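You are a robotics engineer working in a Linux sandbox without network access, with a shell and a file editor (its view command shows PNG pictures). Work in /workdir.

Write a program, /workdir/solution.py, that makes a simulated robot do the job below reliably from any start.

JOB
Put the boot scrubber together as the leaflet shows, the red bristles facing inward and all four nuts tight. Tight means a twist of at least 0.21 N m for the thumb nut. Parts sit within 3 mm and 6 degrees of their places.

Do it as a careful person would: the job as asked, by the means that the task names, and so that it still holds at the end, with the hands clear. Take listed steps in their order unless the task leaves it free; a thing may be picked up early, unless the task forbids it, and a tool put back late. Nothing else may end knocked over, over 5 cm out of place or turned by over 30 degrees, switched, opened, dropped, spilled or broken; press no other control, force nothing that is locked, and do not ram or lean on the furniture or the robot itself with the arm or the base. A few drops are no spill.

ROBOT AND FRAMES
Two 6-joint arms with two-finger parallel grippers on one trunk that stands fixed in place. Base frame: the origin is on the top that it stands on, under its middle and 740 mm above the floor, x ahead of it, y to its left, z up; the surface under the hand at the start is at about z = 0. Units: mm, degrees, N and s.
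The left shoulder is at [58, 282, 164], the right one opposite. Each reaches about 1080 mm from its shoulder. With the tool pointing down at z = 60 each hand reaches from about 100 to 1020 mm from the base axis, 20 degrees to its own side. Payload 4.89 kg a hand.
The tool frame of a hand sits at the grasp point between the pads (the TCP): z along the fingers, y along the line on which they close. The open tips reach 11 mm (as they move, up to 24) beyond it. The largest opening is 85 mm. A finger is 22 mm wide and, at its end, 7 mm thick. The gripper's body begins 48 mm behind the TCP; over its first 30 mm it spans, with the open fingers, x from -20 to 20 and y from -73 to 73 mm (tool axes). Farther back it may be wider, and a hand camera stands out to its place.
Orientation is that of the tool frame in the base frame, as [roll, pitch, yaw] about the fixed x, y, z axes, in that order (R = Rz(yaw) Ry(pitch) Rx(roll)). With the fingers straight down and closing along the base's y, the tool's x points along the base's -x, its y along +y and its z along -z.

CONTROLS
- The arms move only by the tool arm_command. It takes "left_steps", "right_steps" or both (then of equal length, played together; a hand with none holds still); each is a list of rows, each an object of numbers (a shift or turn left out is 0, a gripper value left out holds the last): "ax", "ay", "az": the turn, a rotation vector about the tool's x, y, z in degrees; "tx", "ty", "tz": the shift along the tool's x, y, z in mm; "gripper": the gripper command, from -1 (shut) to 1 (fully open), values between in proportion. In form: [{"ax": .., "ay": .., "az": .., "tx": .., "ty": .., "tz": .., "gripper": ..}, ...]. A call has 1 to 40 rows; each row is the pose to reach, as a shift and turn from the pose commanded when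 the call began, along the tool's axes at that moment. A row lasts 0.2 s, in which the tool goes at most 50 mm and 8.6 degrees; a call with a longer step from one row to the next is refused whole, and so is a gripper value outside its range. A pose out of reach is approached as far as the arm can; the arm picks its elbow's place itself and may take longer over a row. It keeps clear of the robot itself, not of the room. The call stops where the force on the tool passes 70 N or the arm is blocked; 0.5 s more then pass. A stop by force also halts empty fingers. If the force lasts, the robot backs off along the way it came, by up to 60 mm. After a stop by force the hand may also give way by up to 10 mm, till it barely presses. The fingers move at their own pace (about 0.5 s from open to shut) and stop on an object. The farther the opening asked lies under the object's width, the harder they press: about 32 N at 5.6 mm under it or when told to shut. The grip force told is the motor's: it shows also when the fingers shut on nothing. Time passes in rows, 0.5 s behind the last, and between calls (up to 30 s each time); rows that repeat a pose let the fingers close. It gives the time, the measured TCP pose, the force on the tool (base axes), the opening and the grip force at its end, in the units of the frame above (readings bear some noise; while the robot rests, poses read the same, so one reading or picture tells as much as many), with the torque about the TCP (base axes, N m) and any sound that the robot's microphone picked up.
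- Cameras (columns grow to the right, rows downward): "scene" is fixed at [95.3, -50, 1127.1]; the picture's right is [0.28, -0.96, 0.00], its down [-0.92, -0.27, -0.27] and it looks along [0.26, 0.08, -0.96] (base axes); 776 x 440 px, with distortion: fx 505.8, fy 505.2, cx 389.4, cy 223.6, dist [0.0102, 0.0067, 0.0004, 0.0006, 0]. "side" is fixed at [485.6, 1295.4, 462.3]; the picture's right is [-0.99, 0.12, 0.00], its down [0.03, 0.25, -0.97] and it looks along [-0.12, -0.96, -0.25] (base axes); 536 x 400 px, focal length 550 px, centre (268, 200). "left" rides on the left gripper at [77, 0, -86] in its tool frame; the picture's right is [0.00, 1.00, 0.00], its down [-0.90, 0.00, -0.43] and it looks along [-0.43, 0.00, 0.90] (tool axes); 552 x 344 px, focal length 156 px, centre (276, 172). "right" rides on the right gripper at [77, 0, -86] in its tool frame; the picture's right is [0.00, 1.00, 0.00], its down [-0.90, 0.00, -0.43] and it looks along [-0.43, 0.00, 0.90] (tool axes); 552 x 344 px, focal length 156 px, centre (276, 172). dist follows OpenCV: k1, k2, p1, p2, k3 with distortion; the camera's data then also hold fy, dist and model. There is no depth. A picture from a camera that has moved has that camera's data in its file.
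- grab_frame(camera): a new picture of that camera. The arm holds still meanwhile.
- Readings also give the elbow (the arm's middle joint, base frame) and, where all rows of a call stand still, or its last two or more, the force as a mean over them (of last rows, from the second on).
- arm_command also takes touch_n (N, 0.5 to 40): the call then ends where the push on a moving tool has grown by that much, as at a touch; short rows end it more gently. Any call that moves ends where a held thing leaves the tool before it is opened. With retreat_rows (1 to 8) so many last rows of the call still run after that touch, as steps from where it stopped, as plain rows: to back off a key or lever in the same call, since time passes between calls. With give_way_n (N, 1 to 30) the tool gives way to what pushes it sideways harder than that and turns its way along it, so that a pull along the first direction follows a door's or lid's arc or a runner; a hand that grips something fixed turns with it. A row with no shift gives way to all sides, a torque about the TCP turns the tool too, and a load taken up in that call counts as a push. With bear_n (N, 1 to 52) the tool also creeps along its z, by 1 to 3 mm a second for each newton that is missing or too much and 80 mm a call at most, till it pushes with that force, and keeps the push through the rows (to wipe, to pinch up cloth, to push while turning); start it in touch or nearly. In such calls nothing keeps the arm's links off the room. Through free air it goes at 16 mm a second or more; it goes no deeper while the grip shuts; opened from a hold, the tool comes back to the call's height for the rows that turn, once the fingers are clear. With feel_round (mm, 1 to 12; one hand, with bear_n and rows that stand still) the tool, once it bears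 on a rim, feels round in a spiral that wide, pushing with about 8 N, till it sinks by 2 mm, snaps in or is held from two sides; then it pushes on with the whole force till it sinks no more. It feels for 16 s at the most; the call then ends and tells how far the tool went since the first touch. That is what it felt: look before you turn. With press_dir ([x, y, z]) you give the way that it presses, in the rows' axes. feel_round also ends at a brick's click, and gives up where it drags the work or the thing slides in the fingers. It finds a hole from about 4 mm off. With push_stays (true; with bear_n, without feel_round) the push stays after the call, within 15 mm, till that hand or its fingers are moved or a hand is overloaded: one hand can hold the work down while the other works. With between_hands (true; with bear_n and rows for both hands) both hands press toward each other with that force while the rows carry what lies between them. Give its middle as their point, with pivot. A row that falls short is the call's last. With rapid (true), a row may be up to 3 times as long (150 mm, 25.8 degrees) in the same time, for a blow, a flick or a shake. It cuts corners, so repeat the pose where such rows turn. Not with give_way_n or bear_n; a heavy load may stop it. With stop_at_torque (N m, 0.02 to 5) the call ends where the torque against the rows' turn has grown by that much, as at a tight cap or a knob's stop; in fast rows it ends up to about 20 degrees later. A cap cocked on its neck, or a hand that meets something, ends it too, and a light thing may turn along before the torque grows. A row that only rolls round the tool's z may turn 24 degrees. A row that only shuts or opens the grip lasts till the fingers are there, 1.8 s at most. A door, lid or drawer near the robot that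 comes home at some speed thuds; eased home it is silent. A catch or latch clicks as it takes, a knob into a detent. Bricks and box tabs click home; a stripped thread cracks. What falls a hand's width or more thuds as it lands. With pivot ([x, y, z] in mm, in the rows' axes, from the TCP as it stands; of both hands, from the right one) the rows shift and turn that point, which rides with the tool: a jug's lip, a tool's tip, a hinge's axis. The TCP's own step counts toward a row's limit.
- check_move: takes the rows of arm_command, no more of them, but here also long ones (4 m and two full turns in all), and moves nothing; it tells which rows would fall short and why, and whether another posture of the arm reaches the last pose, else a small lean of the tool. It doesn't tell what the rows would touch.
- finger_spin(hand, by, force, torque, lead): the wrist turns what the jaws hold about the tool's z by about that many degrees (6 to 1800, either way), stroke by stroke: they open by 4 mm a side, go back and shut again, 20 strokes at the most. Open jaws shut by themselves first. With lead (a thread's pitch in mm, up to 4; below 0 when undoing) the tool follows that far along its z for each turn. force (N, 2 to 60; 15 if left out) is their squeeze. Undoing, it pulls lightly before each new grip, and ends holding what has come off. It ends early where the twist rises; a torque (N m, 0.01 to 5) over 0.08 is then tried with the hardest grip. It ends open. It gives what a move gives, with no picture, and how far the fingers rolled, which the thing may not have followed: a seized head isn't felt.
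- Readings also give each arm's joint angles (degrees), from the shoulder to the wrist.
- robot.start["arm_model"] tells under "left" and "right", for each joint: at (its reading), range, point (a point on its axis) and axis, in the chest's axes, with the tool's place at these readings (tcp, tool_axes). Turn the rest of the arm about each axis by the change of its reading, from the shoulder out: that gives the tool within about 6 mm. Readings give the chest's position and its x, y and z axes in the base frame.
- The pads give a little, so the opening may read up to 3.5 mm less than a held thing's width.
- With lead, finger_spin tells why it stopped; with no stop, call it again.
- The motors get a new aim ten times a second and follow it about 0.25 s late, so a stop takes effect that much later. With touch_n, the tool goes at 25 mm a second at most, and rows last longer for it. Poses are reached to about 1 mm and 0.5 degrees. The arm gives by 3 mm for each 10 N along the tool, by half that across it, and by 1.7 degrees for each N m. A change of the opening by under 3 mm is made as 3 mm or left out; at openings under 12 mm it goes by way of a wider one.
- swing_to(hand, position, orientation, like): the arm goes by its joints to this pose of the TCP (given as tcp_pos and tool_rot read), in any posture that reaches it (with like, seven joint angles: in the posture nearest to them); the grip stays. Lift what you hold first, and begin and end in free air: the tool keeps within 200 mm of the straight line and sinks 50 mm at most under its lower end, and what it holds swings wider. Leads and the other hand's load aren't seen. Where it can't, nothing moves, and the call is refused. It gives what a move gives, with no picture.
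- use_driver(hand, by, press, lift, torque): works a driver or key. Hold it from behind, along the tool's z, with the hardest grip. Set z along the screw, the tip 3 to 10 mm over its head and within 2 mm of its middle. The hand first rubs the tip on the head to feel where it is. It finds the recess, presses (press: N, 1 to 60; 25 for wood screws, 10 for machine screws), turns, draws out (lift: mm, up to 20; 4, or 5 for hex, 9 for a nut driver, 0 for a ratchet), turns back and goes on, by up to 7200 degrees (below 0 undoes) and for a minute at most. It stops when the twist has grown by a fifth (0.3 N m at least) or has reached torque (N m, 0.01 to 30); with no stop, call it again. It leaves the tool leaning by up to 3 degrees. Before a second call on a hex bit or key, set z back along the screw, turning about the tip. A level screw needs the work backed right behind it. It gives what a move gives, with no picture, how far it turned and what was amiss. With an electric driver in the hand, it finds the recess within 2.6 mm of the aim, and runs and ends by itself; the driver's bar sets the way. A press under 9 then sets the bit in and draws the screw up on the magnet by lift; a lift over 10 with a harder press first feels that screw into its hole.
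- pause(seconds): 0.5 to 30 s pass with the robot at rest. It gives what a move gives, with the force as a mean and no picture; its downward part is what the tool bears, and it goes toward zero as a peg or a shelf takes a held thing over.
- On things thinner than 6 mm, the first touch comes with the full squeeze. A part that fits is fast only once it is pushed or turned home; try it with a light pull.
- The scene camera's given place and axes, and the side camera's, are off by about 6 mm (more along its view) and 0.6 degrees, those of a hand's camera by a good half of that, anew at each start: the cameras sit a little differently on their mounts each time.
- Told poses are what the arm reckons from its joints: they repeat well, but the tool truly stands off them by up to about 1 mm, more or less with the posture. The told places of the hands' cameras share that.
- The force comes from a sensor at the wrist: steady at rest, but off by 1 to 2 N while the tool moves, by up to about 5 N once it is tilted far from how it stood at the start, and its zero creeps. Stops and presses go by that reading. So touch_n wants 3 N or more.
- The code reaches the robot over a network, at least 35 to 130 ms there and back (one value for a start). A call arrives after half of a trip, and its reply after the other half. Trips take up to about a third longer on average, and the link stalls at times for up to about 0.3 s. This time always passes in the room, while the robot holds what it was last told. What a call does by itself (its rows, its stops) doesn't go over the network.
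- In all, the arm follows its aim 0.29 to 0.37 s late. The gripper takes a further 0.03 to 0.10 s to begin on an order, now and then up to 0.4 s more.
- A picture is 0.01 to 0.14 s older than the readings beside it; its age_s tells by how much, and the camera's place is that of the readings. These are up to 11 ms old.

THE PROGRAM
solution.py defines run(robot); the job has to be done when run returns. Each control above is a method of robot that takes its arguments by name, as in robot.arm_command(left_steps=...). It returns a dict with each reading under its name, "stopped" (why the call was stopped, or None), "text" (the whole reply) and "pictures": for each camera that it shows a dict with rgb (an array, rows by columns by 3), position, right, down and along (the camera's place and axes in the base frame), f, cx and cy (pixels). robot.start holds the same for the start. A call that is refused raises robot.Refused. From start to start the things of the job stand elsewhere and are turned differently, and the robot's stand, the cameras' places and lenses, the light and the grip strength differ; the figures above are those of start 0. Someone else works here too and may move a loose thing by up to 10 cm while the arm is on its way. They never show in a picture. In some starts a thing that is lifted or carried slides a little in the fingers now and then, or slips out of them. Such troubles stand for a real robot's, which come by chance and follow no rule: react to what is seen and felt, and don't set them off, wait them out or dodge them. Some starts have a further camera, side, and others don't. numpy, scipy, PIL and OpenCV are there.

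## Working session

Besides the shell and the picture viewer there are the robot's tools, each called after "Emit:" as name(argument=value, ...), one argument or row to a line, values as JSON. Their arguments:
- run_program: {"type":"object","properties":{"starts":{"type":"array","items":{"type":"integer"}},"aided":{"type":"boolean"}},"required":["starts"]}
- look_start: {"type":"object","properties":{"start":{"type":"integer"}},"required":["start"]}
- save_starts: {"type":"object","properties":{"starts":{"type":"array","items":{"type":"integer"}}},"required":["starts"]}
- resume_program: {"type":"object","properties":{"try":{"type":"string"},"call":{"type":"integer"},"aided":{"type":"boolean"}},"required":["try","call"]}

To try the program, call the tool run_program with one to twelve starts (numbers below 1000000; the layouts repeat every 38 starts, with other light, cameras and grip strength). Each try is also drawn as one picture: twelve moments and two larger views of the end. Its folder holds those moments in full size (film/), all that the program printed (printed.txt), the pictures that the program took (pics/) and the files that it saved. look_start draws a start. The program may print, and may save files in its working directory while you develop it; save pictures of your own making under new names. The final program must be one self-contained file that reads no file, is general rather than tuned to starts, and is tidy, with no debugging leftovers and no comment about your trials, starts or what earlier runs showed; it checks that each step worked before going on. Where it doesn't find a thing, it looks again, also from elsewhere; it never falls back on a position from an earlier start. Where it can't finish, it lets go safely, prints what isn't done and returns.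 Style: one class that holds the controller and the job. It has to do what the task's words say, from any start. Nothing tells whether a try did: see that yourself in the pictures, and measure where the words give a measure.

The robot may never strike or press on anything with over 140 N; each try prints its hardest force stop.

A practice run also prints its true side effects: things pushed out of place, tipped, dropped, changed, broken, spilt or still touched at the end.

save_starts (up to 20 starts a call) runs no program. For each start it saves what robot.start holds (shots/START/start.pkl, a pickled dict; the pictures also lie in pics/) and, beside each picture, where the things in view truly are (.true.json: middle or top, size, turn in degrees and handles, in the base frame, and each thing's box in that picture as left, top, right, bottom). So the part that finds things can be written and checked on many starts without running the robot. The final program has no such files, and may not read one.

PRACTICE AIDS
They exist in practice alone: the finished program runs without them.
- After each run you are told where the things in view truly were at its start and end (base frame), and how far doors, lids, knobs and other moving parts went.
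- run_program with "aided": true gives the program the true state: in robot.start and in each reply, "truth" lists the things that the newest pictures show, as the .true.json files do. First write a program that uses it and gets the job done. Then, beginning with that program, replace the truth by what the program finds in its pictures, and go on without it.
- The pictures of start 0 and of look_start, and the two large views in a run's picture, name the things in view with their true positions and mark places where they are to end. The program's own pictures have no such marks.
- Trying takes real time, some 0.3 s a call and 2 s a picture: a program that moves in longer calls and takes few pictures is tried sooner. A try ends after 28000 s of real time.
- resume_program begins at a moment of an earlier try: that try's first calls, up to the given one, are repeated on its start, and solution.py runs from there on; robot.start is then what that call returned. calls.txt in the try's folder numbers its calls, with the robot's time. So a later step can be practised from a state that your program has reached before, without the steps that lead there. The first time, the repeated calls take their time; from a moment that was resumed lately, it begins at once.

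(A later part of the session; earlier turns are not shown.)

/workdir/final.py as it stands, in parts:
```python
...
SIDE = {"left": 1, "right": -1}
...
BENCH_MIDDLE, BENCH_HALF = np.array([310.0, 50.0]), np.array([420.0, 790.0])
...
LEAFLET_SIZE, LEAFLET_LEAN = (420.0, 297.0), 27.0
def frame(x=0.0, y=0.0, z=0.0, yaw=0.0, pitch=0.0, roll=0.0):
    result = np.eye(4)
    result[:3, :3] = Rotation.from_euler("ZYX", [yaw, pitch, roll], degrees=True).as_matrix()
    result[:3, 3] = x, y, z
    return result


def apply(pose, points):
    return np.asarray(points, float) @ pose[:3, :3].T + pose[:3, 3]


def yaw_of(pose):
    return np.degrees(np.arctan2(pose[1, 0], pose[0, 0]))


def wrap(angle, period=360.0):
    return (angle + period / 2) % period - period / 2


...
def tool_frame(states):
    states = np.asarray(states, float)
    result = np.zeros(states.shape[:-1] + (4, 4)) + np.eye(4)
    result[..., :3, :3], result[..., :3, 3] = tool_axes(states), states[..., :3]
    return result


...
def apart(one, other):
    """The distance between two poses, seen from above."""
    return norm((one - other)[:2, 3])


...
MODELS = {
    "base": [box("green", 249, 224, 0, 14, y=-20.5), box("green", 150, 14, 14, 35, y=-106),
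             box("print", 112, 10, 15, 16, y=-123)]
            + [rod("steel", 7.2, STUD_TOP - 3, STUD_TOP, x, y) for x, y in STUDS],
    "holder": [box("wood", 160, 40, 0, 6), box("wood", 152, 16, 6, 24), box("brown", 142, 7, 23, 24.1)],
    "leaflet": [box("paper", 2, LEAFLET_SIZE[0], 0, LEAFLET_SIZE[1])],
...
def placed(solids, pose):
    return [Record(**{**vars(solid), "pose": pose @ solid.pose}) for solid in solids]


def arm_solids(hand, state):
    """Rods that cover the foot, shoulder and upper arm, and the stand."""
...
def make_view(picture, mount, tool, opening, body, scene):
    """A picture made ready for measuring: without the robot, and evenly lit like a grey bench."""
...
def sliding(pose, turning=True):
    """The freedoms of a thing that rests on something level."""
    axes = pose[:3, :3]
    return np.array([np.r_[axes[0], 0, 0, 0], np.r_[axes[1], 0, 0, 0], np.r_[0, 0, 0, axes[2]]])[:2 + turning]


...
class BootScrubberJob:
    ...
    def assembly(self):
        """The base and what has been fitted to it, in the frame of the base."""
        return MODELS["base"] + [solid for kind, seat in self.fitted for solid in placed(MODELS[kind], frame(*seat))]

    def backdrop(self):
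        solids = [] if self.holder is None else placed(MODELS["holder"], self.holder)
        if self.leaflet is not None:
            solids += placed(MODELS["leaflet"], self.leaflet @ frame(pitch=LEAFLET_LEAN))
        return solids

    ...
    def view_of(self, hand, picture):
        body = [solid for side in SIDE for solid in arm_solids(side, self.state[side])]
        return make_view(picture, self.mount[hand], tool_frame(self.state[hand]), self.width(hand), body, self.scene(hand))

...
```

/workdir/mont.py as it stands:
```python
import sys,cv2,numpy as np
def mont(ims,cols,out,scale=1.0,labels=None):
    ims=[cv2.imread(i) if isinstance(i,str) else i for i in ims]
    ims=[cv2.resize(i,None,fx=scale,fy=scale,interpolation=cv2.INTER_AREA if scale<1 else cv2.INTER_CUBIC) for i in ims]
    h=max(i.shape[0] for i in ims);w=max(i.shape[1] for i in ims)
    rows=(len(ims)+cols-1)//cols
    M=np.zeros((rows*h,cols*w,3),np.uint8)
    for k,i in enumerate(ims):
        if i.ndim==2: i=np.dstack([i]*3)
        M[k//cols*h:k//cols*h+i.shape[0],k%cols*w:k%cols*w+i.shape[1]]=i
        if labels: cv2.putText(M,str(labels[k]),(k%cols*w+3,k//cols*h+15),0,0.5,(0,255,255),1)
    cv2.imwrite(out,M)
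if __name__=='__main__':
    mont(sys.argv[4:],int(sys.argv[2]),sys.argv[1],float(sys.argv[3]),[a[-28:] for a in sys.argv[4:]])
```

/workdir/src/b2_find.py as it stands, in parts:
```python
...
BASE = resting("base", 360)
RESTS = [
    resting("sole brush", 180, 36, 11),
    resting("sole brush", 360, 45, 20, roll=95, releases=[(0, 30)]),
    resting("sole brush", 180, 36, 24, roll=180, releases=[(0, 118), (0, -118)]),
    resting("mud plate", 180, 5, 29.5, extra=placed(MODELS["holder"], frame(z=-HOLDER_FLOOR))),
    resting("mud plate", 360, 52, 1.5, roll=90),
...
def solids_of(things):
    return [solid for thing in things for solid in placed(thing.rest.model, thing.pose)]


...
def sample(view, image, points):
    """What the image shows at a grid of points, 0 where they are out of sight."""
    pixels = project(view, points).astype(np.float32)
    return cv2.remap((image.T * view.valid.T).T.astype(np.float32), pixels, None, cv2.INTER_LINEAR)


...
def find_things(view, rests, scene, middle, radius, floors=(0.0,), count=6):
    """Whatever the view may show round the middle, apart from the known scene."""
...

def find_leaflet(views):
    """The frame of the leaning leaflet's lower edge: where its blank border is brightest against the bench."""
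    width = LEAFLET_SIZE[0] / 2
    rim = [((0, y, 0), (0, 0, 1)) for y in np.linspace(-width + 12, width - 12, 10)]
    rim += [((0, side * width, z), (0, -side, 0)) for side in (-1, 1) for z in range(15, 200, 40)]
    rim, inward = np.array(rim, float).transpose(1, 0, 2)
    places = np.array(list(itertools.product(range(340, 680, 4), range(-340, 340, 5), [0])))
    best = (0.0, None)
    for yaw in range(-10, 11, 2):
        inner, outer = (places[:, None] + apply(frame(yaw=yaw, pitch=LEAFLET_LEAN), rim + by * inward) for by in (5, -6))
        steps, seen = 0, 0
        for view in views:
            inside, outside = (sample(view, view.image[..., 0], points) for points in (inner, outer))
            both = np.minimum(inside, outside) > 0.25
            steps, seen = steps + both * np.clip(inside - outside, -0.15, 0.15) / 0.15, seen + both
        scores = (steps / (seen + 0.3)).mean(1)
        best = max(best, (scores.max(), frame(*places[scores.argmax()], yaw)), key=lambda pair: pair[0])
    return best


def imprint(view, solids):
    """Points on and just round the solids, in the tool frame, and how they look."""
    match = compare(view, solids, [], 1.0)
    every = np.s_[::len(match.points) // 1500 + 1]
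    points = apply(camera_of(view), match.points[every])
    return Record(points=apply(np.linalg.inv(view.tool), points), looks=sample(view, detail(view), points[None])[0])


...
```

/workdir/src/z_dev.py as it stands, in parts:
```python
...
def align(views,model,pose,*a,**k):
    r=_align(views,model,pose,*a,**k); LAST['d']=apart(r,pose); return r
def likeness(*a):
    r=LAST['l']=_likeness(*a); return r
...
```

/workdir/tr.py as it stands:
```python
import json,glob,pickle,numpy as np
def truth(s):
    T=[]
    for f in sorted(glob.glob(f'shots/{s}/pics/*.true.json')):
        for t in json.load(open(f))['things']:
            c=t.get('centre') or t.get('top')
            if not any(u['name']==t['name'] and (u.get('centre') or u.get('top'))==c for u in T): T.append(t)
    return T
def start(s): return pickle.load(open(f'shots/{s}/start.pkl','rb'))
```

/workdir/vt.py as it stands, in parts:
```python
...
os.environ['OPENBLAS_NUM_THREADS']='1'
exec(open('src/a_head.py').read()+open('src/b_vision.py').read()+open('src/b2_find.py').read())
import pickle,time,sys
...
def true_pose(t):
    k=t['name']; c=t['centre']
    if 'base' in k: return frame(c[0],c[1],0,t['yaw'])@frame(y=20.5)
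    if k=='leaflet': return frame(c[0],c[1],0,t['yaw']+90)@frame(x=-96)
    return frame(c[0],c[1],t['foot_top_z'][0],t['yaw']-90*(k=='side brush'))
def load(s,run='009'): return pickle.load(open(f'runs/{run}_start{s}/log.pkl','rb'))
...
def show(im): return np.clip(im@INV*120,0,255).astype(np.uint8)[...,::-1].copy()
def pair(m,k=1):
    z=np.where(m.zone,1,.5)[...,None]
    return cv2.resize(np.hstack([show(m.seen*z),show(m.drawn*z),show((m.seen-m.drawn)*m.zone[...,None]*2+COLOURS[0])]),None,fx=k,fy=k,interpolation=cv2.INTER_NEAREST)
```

```bash
cd /workdir && grep -h get_bear runs/010*/dev.txt | cut -c20-; ALL=1 FROM=77 N=9 python ev.py 010 41;  ALL=1 FROM=76 N=8 python ev.py 010 47; ALL=1 FROM=59 N=4 python ev.py 010 46; for s in 41 43 45 46 47; do grep -ih lower_in runs/010_start$s/dev.txt | sed 's/.*proud \([^ ]*\).*/\1/' | xargs; done; grep -h "true " runs/010_start4[56]/dev.txt | grep follow | head -12 | cut -c1-120; grep -h -E "passed|leant" runs/010_start46/dev.txt | sed 's/[a-z]* joints allow[^|]*|//' | cut -c1-200 | head
```

```text
 None [408.7 -15.7   0.  -83. ][ 548. -100.    0.    2.]
 None [429.3 193.5   0.  -95.6][552. 110.   0.   0.]
 None [ 350.7 -102.7    0.    91.5][ 552. -195.    0.   -2.]
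 None [ 240.5 -103.6    0.   -90.6][ 428. -190.    0.    0.]
 None [378.4 179.4   0.  -84.9][556. 145.   0.   2.]
 None [ 414.5 -107.6    0.   -96.7][ 544. -190.    0.   -2.]
 None [293.4  26.5   0.  -95.3][ 544. -280.    0.   -4.]
 None [229.   21.4   0.   12.8][444. -50.   0.   4.]
== 010_start41
77 602 review 240 3.2s + <sid7 [429 -314 18] 179 0.95> -
78 608 review 170 4.4s + <sid7 [431 -314 18] 179 0.92> -
78 608 inspect R <sid7 [429 -314 18] 179 0.95> -0.96 -> <sid7 [431 -314 18] 179 0.92> true [-1.9 -0.1 -0.1] tilt 0 yaw -91.0
79 615 shows R <> [430.9 -313.9 0.1 179 ] 3.50 True -> True d 2.4 like 0.94
80 625 pick R <sid7 [431 -314 18] 179 0.92> (-87,0) True -> True [430 -313 101 -1] w 54.0 direct True
80 625 NOWAY R [430 -313 101 -1] [350 -180 166 182] 2
80 625 INSERT R (-87,0)
81 642 review 170 3.8s + <sid7 [395 -349 18] -180 0.93> -
81 642 inspect R <sid7 [396 -350 19] 180 0.00> 0.00 -> <sid7 [395 -349 18] -180 0.93> true [-0.8 0.2 -0.1] tilt 0 yaw -90.0
129 1091 END 9 cpu 253
== 010_start47
76 596 review 240 3.0s + <sid7 [300 -134 18] -168 0.92> -
77 605 review 170 4.1s + <sid7 [328 -281 18] -169 0.93> -
77 605 inspect R <sid7 [328 -279 18] -168 0.89> 11.81 -> <sid7 [328 -281 18] -169 0.93> true [-0.3 -0.1 -0.1] tilt 0 yaw -79.0
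78 612 shows R <> [328.3 -280.9 0.1 -168.6] 3.50 True -> True d 0.8 like 0.95
79 622 pick R <sid7 [328 -281 18] -169 0.93> (87,0) True -> True [329 -280 100 11] w 54.0 direct True
80 627 follow_load R -> <> slid [0] 0.0 w 54.0 true [0.7 0.1 0.3] tilt 0 yaw -166.0
80 627 base_stayed R <> -> True d 0.4 like 0.74
80 634 lower_in R (87,0) 4 -> True proud -0.6 force [-1.2, 0.2, 0.9]
81 646 END 9 cpu 139
== 010_start46
59 418 review 240 2.4s + <spa6 [466 259 11] 1 0.87> -
60 426 review 170 2.5s + <spa6 [469 257 11] 2 0.82> -
60 426 inspect L <spa6 [466 259 11] 1 0.87> 0.57 -> <spa6 [469 257 11] 2 0.82> true [-2 1 -1] tilt 90 yaw -88.0
60 431 TEXT | the L wrist leant on something, up to 70 N | hardest press of base, trunk or arm so far: 69 N | 6 (L hand): the arm 
86 684 END 9 cpu 132
-1.0 0.1 -0.2 -0.3 0.2 0.2 -0.2 -0.2 -0.1
0.0 -0.6 0.3 4.1 -0.0 0.2 0.2 -0.0 0.3 0.0 -0.0 -0.2 -0.1 0.2
0.2 0.1 0.3 3.9 -0.3 0.3 0.4 0.2 -0.5 -0.3 0.0 -0.3 -0.4 -0.2
0.1 -0.8 -0.0 11.1 0.1 0.4 -0.1 -0.5 0.2
0.3 -2.3 0.0 -0.0 0.1 -0.3 0.1 1.3 -0.6
24 153 follow_load left -> <> slid [ 0. -0. -0.] 0.0 w 36.0 true [-0.1  0.9  0.5] tilt 0 yaw -96.0
29 191 follow_load left -> <> slid [0. 0. 0.] 0.0 w 36.0 true [ 0.2  0.6 -0.2] tilt 1 yaw -96.0
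38 265 follow_load left -> <> slid [0.  0.  2.5] 0.0 w 36.0 true [-0.1  0.1 -0.3] tilt 0 yaw -96.0
43 300 follow_load left -> <> slid [-0.  0. -4.] 0.0 w 4.7 true [-0.3 -0.2 -3.8] tilt 0 yaw -96.0
44 313 follow_load left -> <> slid [-0.  0. -4.] 0.0 w 4.7 true [ 0.4  0.1 -3.9] tilt 1 yaw -96.0
49 344 follow_load left -> <> slid [ 0. -0.  2.] 0.0 w 20.5 true [-0.2  0.1  0.8] tilt 0 yaw -119.0
54 385 follow_load left -> <> slid [ 0.  0. -0.] 0.0 w 21.6 true [-0.4 -0.1  0.1] tilt 0 yaw 121.0
59 422 follow_load left -> <> slid [-0. -0. -0.] 0.0 w 20.5 true [ 0.4 -0.2 -0.4] tilt 1 yaw 18.0
60 440 follow_load left -> <> slid [-0. -0. -0.] 0.0 w 20.5 true [ 0.3  0.1 -0.4] tilt 2 yaw 18.0
65 471 follow_load left -> <> slid [ 0. -0.  0.] 0.0 w 22.0 true [ 0.1  0.5 -0.8] tilt 0 yaw -125.0
78 597 follow_load right -> <> slid [ 0. -0.  0.] 0.0 w 54.0 true [-0.5  0.1  0.7] tilt 0 yaw 84.0
83 637 follow_load right -> <> slid [0. 0. 0.] 0.0 w 54.0 true [-0.6  0.9  0.3] tilt 1 yaw -96.0
60 431 TEXT arm_command  the left wrist leant on something, up to 70 N | hardest press of base, trunk or arm so far: 69 N | stopped in row 6 (left hand): the arm was blocked (hand on something outside
62 456 TEXT arm_command  the left wrist leant on something, up to 37 N | hardest press of base, trunk or arm so far: 69 N | stopped in row 4 (left hand): the arm was blocked (hand on something outside
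69 513 TEXT arm_command  hardest press of base, trunk or arm so far: 69 N | stopped in row 9 (left hand): the force on the tool passed its limit at 120 N (the readings are from after the stop); the co
69 515 TEXT arm_command  hardest press of base, trunk or arm so far: 69 N | stopped in row 2 (left hand): the force on the tool passed its limit at 125 N (the readings are from after the stop); the co
69 516 TEXT arm_command  hardest press of base, trunk or arm so far: 69 N | stopped in row 3 (left hand): the force on the tool passed its limit at 70 N (the readings are from after the stop); the com
69 517 TEXT arm_command  hardest press of base, trunk or arm so far: 69 N | stopped in row 4 (left hand): the force on the tool passed its limit at 81 N (the readings are from after the stop); the com
69 518 TEXT arm_command  hardest press of base, trunk or arm so far: 69 N | stopped in row 3 (left hand): the force on the tool passed its limit at 76 N (the readings are from after the stop); the com
69 521 TEXT arm_command  hardest press of base, trunk or arm so far: 69 N | stopped in row 10 (left hand): the force on the tool passed its limit at 84 N (the readings are from after the stop); the co
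```

View /workdir/runs/010_start46/film.png

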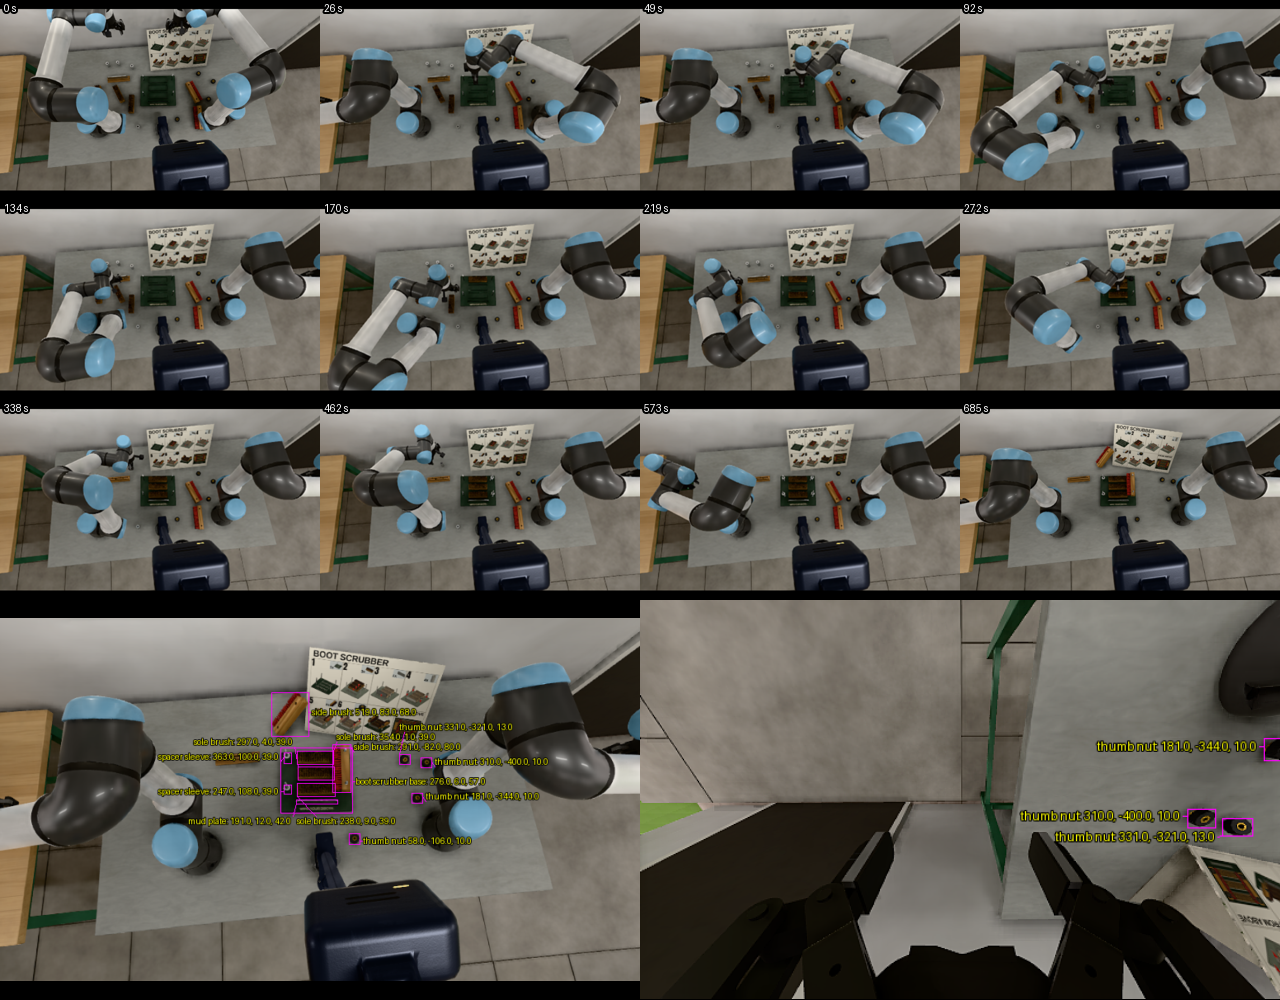

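Emit:
save_starts(
  starts=[46,84,122,42,47,48,50,51,52,53,54,55,56,57,58,59,60,61,62,63],
)

```text
shots/46: start.pkl, pics/000_scene.true.json, pics/000_right.true.json, pics/000_left.true.json, pics/000_side.true.json
shots/84: start.pkl, pics/000_scene.true.json, pics/000_right.true.json, pics/000_left.true.json, pics/000_side.true.json
shots/122: start.pkl, pics/000_scene.true.json, pics/000_right.true.json, pics/000_left.true.json, pics/000_side.true.json
shots/42: start.pkl, pics/000_scene.true.json, pics/000_right.true.json, pics/000_left.true.json, pics/000_side.true.json
shots/47: start.pkl, pics/000_scene.true.json, pics/000_right.true.json, pics/000_left.true.json, pics/000_side.true.json
shots/48: start.pkl, pics/000_scene.true.json, pics/000_right.true.json, pics/000_left.true.json, pics/000_side.true.json
shots/50: start.pkl, pics/000_scene.true.json, pics/000_right.true.json, pics/000_left.true.json, pics/000_side.true.json
shots/51: start.pkl, pics/000_scene.true.json, pics/000_right.true.json, pics/000_left.true.json, pics/000_side.true.json
shots/52: start.pkl, pics/000_scene.true.json, pics/000_right.true.json, pics/000_left.true.json, pics/000_side.true.json
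shots/53: start.pkl, pics/000_scene.true.json, pics/000_right.true.json, pics/000_left.true.json, pics/000_side.true.json
shots/54: start.pkl, pics/000_scene.true.json, pics/000_right.true.json, pics/000_left.true.json, pics/000_side.true.json
shots/55: start.pkl, pics/000_scene.true.json, pics/000_right.true.json, pics/000_left.true.json, pics/000_side.true.json
shots/56: start.pkl, pics/000_scene.true.json, pics/000_right.true.json, pics/000_left.true.json, pics/000_side.true.json
shots/57: start.pkl, pics/000_scene.true.json, pics/000_right.true.json, pics/000_left.true.json, pics/000_side.true.json
shots/58: start.pkl, pics/000_scene.true.json, pics/000_right.true.json, pics/000_left.true.json, pics/000_side.true.json
shots/59: start.pkl, pics/000_scene.true.json, pics/000_right.true.json, pics/000_left.true.json, pics/000_side.true.json
shots/60: start.pkl, pics/000_scene.true.json, pics/000_right.true.json, pics/000_left.true.json, pics/000_side.true.json
shots/61: start.pkl, pics/000_scene.true.json, pics/000_right.true.json, pics/000_left.true.json, pics/000_side.true.json
shots/62: start.pkl, pics/000_scene.true.json, pics/000_right.true.json, pics/000_left.true.json, pics/000_side.true.json
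shots/63: start.pkl, pics/000_scene.true.json, pics/000_right.true.json, pics/000_left.true.json, pics/000_side.true.json
```

Emit:
save_starts(
  starts=[64,65,66,67,68,69,70,71,72,73,74,75,38,39,40,41,43,44,45,49],
)

```text
shots/64: start.pkl, pics/000_scene.true.json, pics/000_right.true.json, pics/000_left.true.json, pics/000_side.true.json
shots/65: start.pkl, pics/000_scene.true.json, pics/000_right.true.json, pics/000_left.true.json, pics/000_side.true.json
shots/66: start.pkl, pics/000_scene.true.json, pics/000_right.true.json, pics/000_left.true.json, pics/000_side.true.json
shots/67: start.pkl, pics/000_scene.true.json, pics/000_right.true.json, pics/000_left.true.json, pics/000_side.true.json
shots/68: start.pkl, pics/000_scene.true.json, pics/000_right.true.json, pics/000_left.true.json, pics/000_side.true.json
shots/69: start.pkl, pics/000_scene.true.json, pics/000_right.true.json, pics/000_left.true.json, pics/000_side.true.json
shots/70: start.pkl, pics/000_scene.true.json, pics/000_right.true.json, pics/000_left.true.json, pics/000_side.true.json
shots/71: start.pkl, pics/000_scene.true.json, pics/000_right.true.json, pics/000_left.true.json, pics/000_side.true.json
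shots/72: start.pkl, pics/000_scene.true.json, pics/000_right.true.json, pics/000_left.true.json, pics/000_side.true.json
shots/73: start.pkl, pics/000_scene.true.json, pics/000_right.true.json, pics/000_left.true.json, pics/000_side.true.json
shots/74: start.pkl, pics/000_scene.true.json, pics/000_right.true.json, pics/000_left.true.json, pics/000_side.true.json
shots/75: start.pkl, pics/000_scene.true.json, pics/000_right.true.json, pics/000_left.true.json, pics/000_side.true.json
shots/38: start.pkl, pics/000_scene.true.json, pics/000_right.true.json, pics/000_left.true.json, pics/000_side.true.json
shots/39: start.pkl, pics/000_scene.true.json, pics/000_right.true.json, pics/000_left.true.json, pics/000_side.true.json
shots/40: start.pkl, pics/000_scene.true.json, pics/000_right.true.json, pics/000_left.true.json, pics/000_side.true.json
shots/41: start.pkl, pics/000_scene.true.json, pics/000_right.true.json, pics/000_left.true.json, pics/000_side.true.json
shots/43: start.pkl, pics/000_scene.true.json, pics/000_right.true.json, pics/000_left.true.json, pics/000_side.true.json
shots/44: start.pkl, pics/000_scene.true.json, pics/000_right.true.json, pics/000_left.true.json, pics/000_side.true.json
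shots/45: start.pkl, pics/000_scene.true.json, pics/000_right.true.json, pics/000_left.true.json, pics/000_side.true.json
shots/49: start.pkl, pics/000_scene.true.json, pics/000_right.true.json, pics/000_left.true.json, pics/000_side.true.json
```

```bash
cd /workdir && cat >> vt.py <<'E'
def startviews(s):
    st=pickle.load(open(f'shots/{s}/start.pkl','rb'))
    S={h:np.r_[st[h+'_tcp_pos'],0,0,0] for h in SIDE}; body=sum([arm_solids(h,S[h]) for h in SIDE],[])
    return [make_view(st['pictures'][c],np.zeros(6),tool_frame(S[h]),85,body,[]) for c,h in (('left','left'),('right','right'),('scene','left'))]
exec(''.join(open(f'src/{f}.py').read() for f in('c_class','d_plan','e_look','f_job')))
def rgb(e): return cv2.imdecode(e['png'],1)
def job(e):
    "the job as it stood at a logged picture, and the view"
    J=BootScrubberJob(Record(start=pickle.load(open('shots/0/start.pkl','rb')))); h=e['hand']
    J.state=dict(e['states']); J.reading[h+'_gripper_width']=e['width']; J.mount[h]=e['mount'].copy(); J.base=dict(e['base']); J.leaflet=e['leaflet']; J.holder=e['holder']; J.fitted=list(e['fitted'])
    J.loose=[Record(kind=RESTS[i].kind,rest=RESTS[i],pose=p,score=s) for i,p,s in e['loose']]
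    if e['load']: J.load[h]=Record(**e['load'],rest=[r for r in RESTS if r.kind==e['load']['kind']][0])
    return J,J.view_of(h,dict(e['pic'],rgb=rgb(e)))
E
cat > /tmp/a.py <<'E'
exec(open('vt.py').read())
ims=[]
for s in (46,84,63):
    V=startviews(s); print(s,[(round(a,2),b[:2,3]) for a,b in (find_leaflet(V[:2]),find_leaflet(V),find_leaflet(V[2:]))])
    ims+=[cv2.resize(show(v.image),(460,287)) for v in V]
mont(ims,3,'v/a.png')
E
python /tmp/a.py
```

```text
46 [(np.float64(0.35), array([ 544., -280.])), (np.float64(0.48), array([ 440., -150.])), (np.float64(0.77), array([ 432., -145.]))]
84 [(np.float64(0.55), array([ 440., -165.])), (np.float64(0.39), array([ 440., -160.])), (np.float64(0.77), array([ 448., -155.]))]
63 [(np.float64(0.67), array([ 548., -135.])), (np.float64(0.58), array([ 548., -140.])), (np.float64(0.57), array([ 552., -150.]))]
```

View /workdir/v/a.png

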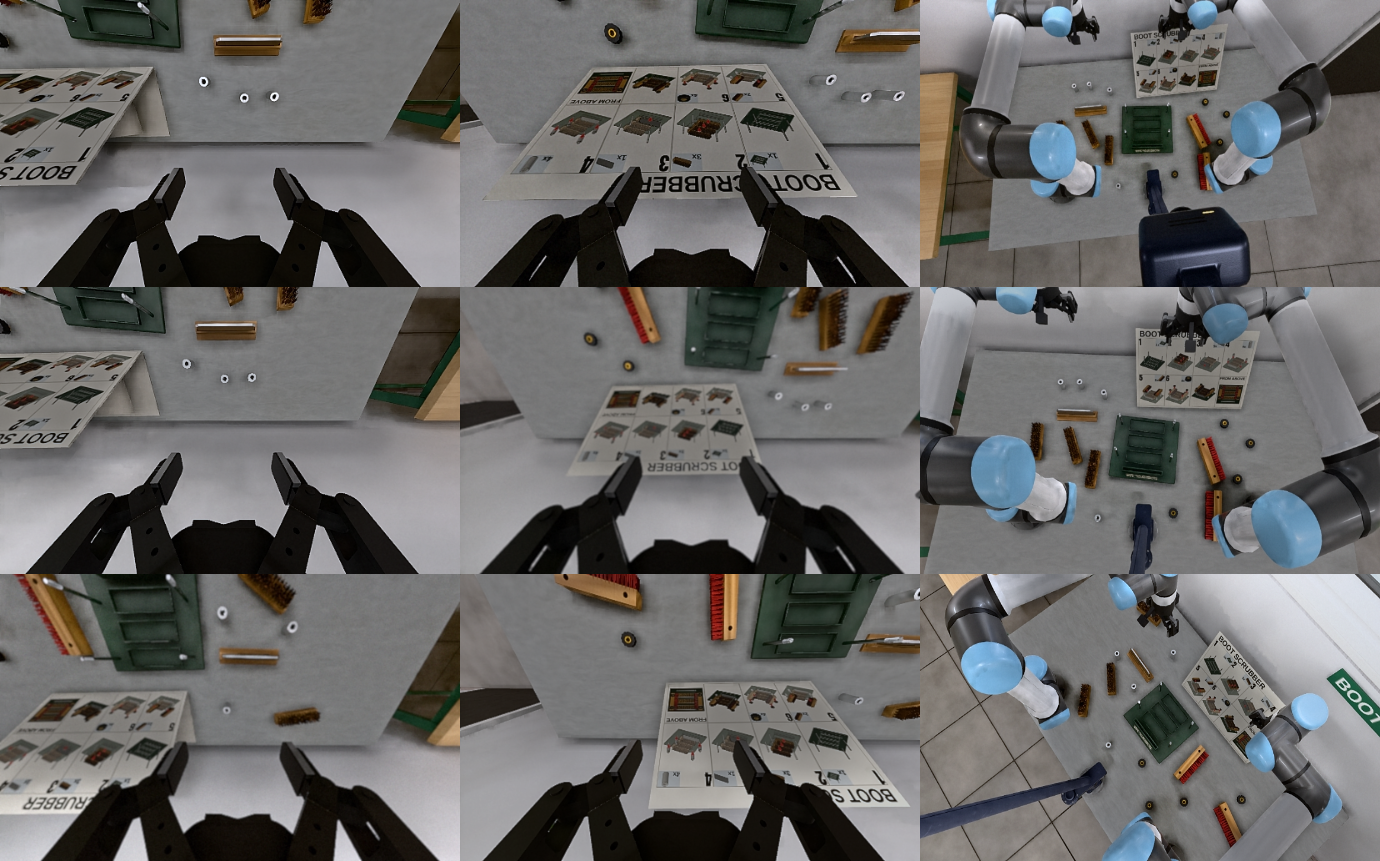

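```bash
cd /workdir && cat > /tmp/a.py <<'E'
exec(open('vt.py').read())
from tr import *
A=0;N=0
for s in range(0,30):
    F=[true_pose(t) for t in truth(s) if t['name']=='leaflet']
    if not F: continue
    y,z=np.meshgrid(np.arange(250,-250,-1.),np.arange(320,-30,-1.)); P=apply(F[0]@frame(pitch=27),np.dstack([0*y,y,z]))
    for v in startviews(s)[:2]:
        a=sample(v,v.image,P); A=A+a; N=N+(a[...,:1]>0)
im=show(A/np.maximum(N,1)); im=cv2.resize(im,None,fx=1.6,fy=1.6)
for y in range(-200,201,50): cv2.putText(im,str(y),(int((250-y)*1.6)-10,555),0,.4,(0,255,255)); cv2.line(im,(int((250-y)*1.6),530),(int((250-y)*1.6),540),(0,255,255))
for z in range(0,301,50): cv2.putText(im,f'-{z}',(0,int((320-z)*1.6)+4),0,.4,(0,255,255))
cv2.imwrite('v/a.png',im)
print([ (lambda f:(int(f[0,3]),int(f[1,3]),int(yaw_of(f))))(true_pose(t)) for s in range(38) for t in truth(s) if t['name']=='leaflet'])
E
python /tmp/a.py
```

```text
[(549, -98, 2), (543, 110, 0), (430, -192, 0), (550, 148, 2), (549, -79, 0), (540, -193, -1), (439, -164, 1), (439, -57, 3), (551, 122, -1), (491, -114, -4), (553, -89, 1), (540, 139, -1), (480, -78, -1), (492, -15, -4), (457, -98, 0), (541, -92, -1), (496, -139, 1), (546, -136, 1), (438, -128, -1), (501, -67, 0), (549, -82, 1), (556, -89, -1), (494, -18, 1), (541, -198, 1), (543, 134, -4), (498, -30, 0), (547, 12, 0), (548, -192, -3)]
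```

View /workdir/v/a.png

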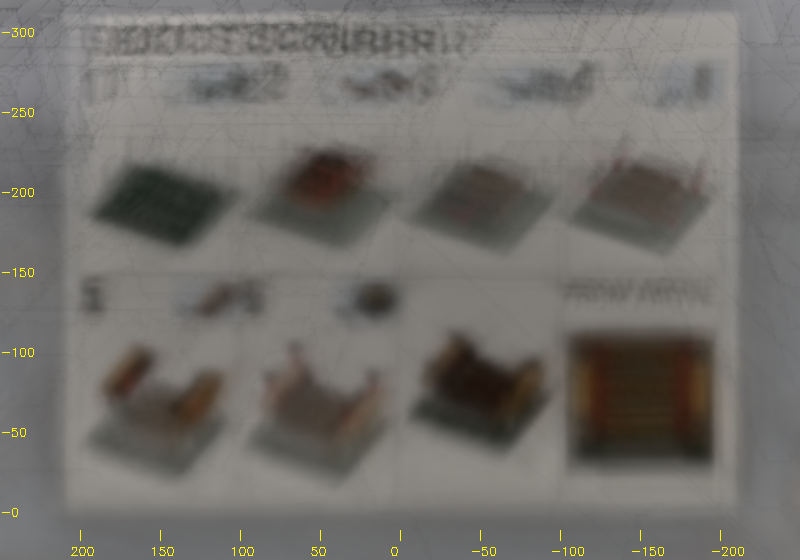

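```bash
cd /workdir && python - <<'E'
s=open('src/b2_find.py').read()
a=s.index("def find_leaflet"); b=s.index("def imprint")
s=s[:a]+'''def find_leaflet(views):
    """How sure, and the frame of the leaflet's lower edge: where its paper is brighter than the bench and the drawings."""
    half = LEAFLET_SIZE[0] / 2
    pairs = [((0, y, 7), (0, y, -7)) for y in np.linspace(12 - half, half - 12, 8)]
    pairs += [((0, side * (half - 6), z), (0, side * (half + 7), z)) for side in (-1, 1) for z in (15, 60, 110, 160)]
    pairs += [((0, y + right, z + up), (0, y, z)) for y in (-150, -50, 50, 150) for z in (62, 192)
              for right, up in ((-50, 38), (50, 38), (30, -38))]
    bright, dark = np.array(pairs, float).transpose(1, 0, 2)
    best = (0.0, frame(510))
    for step, spans, yaws in ((7, (25, 50), (-8, -4, 0, 4, 8)), (2, (6, 6), range(-3, 4))):
        places = best[1][:3, 3] + step * np.array(list(itertools.product(*[range(-n, n + 1) for n in spans], [0])))
        for yaw in yaw_of(best[1]) + np.array(yaws):
            both = [places[:, None] + apply(frame(yaw=yaw, pitch=LEAFLET_LEAN), points) for points in (bright, dark)]
            contrast, count = 0, 0
            for view in views:
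                paper, beside = (sample(view, view.image[..., 0] + 1, points) for points in both)
                seen = np.minimum(paper, beside) > 1
                contrast += seen * np.clip(np.minimum(paper - beside, paper - 1.4) / 0.12, -1, 1)
                count += seen
            scores = (contrast / (count + 0.3)).mean(1)
            best = max(best, (scores.max(), frame(*places[scores.argmax()], yaw)), key=lambda pair: pair[0])
    return best


'''+s[b:]
open('src/b2_find.py','w').write(s)
E
cat > t9.py <<'E'
exec(open('vt.py').read())
from multiprocessing import Pool
from tr import *
def one(s):
    F=[true_pose(t) for q in (s,s%38,s%38+38) for t in truth(q) if t['name']=='leaflet']; B=[true_pose(t) for t in truth(s) if 'base' in t['name']][0]
    V=startviews(s); sc,f=find_leaflet(V)
    r=sorted([b for v in V for b in find_things(v,[BASE],placed(MODELS['leaflet'],f@frame(pitch=27)),BENCH_MIDDLE,380,count=2)],key=lambda b:-b.score)
    return [s,sc,*((f-F[0])[:2,3] if F else (0,0)),yaw_of(f)-yaw_of(F[0]) if F else 0,*((r[0].score,apart(r[0].pose,B),wrap(yaw_of(r[0].pose)-yaw_of(B))) if r else (0,0,0)),len(F)>0]
R=np.array(Pool(2).map(one,[*range(76),84,122])); print(np.percentile(R,[0,5,50,95,100],axis=0)); print(R[np.argsort(R[:,1])[:4]]); print(R[np.argsort(R[:,5])[:3]])
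E
time python t9.py
```

```text
[[  0.     0.49  -8.23  -8.65  -1.     0.57   1.26  -3.19   0.  ]
 [  3.85   0.63  -3.05  -6.05  -1.     0.67   2.89  -1.27   0.  ]
 [ 38.5    0.76   0.     0.     0.     0.77   9.01  -0.05   1.  ]
 [ 73.15   0.85   4.99   5.72   1.15   0.84  18.41   0.68   1.  ]
 [122.     0.87   6.    15.68   2.     0.84  34.19   0.95   1.  ]]
[[ 9.    0.49 -1.13 -5.98  1.    0.76 24.99  0.09  1.  ]
 [52.    0.51 -0.01 -0.68  2.    0.81 34.19 -0.29  1.  ]
 [26.    0.59  3.99 -4.68  0.    0.73 10.82  0.65  1.  ]
 [71.    0.6  -0.01  2.68 -1.    0.75  5.26 -0.38  1.  ]]
[[64.    0.68  1.99 -4.68  0.    0.57 12.55  0.84  1.  ]
 [ 2.    0.83 -1.   -2.   -1.    0.62  7.81  0.32  1.  ]
 [ 5.    0.82 -0.06  2.35  0.    0.66  3.71 -0.48  1.  ]]
real	3m50.978s
user	7m19.355s
sys	0m1.512s
```

```bash
cd /workdir && cat > /tmp/a.py <<'E'
exec(open('vt.py').read())
from multiprocessing import Pool
def one(s):
    o=[]; rng=np.random.default_rng(s)
    for e in [e for e in load(s,'010') if e['tag']=='follow_load' and e['width']>2][::2]:
        J,v=job(e); h=e['hand']; sc=J.backdrop()+solids_of(J.loose)+placed(MODELS[e['load']['kind']],v.tool@e['load']['held'])
        for d in (0,10,25,50,90):
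            a=rng.uniform(0,6.28); B=frame(d*np.cos(a),d*np.sin(a))@J.base[h]; p=align([v],J.assembly(),B,sliding(B),sc,(6,5,4,3,2)); o.append((d,apart(p,B),likeness(v,placed(J.assembly(),p),sc)))
    return o
R=np.array(sum(Pool(2).map(one,(38,40,41,42,43,45,47)),[]))
for d in (0,10,25,50,90):
    a=R[R[:,0]==d]; print(d,len(a),np.percentile(a[:,1],[0,10,50,100]),np.percentile(a[:,2],[0,50,100]),a[a[:,1]<6,2] if d else '')
E
python /tmp/a.py
```

```text
0 29 [0.42 0.61 1.08 3.76] [0.32 0.71 0.89] 
10 29 [ 6.6   7.33  9.28 10.99] [0.32 0.68 0.89] []
25 29 [ 3.43  7.08 18.27 25.67] [0.04 0.53 0.82] [0.49 0.38 0.48]
50 29 [ 7.32 11.82 18.59 42.09] [0.   0.16 0.63] []
90 29 [ 9.22 11.53 23.67 36.43] [-0.87 -0.04  0.52] []
```

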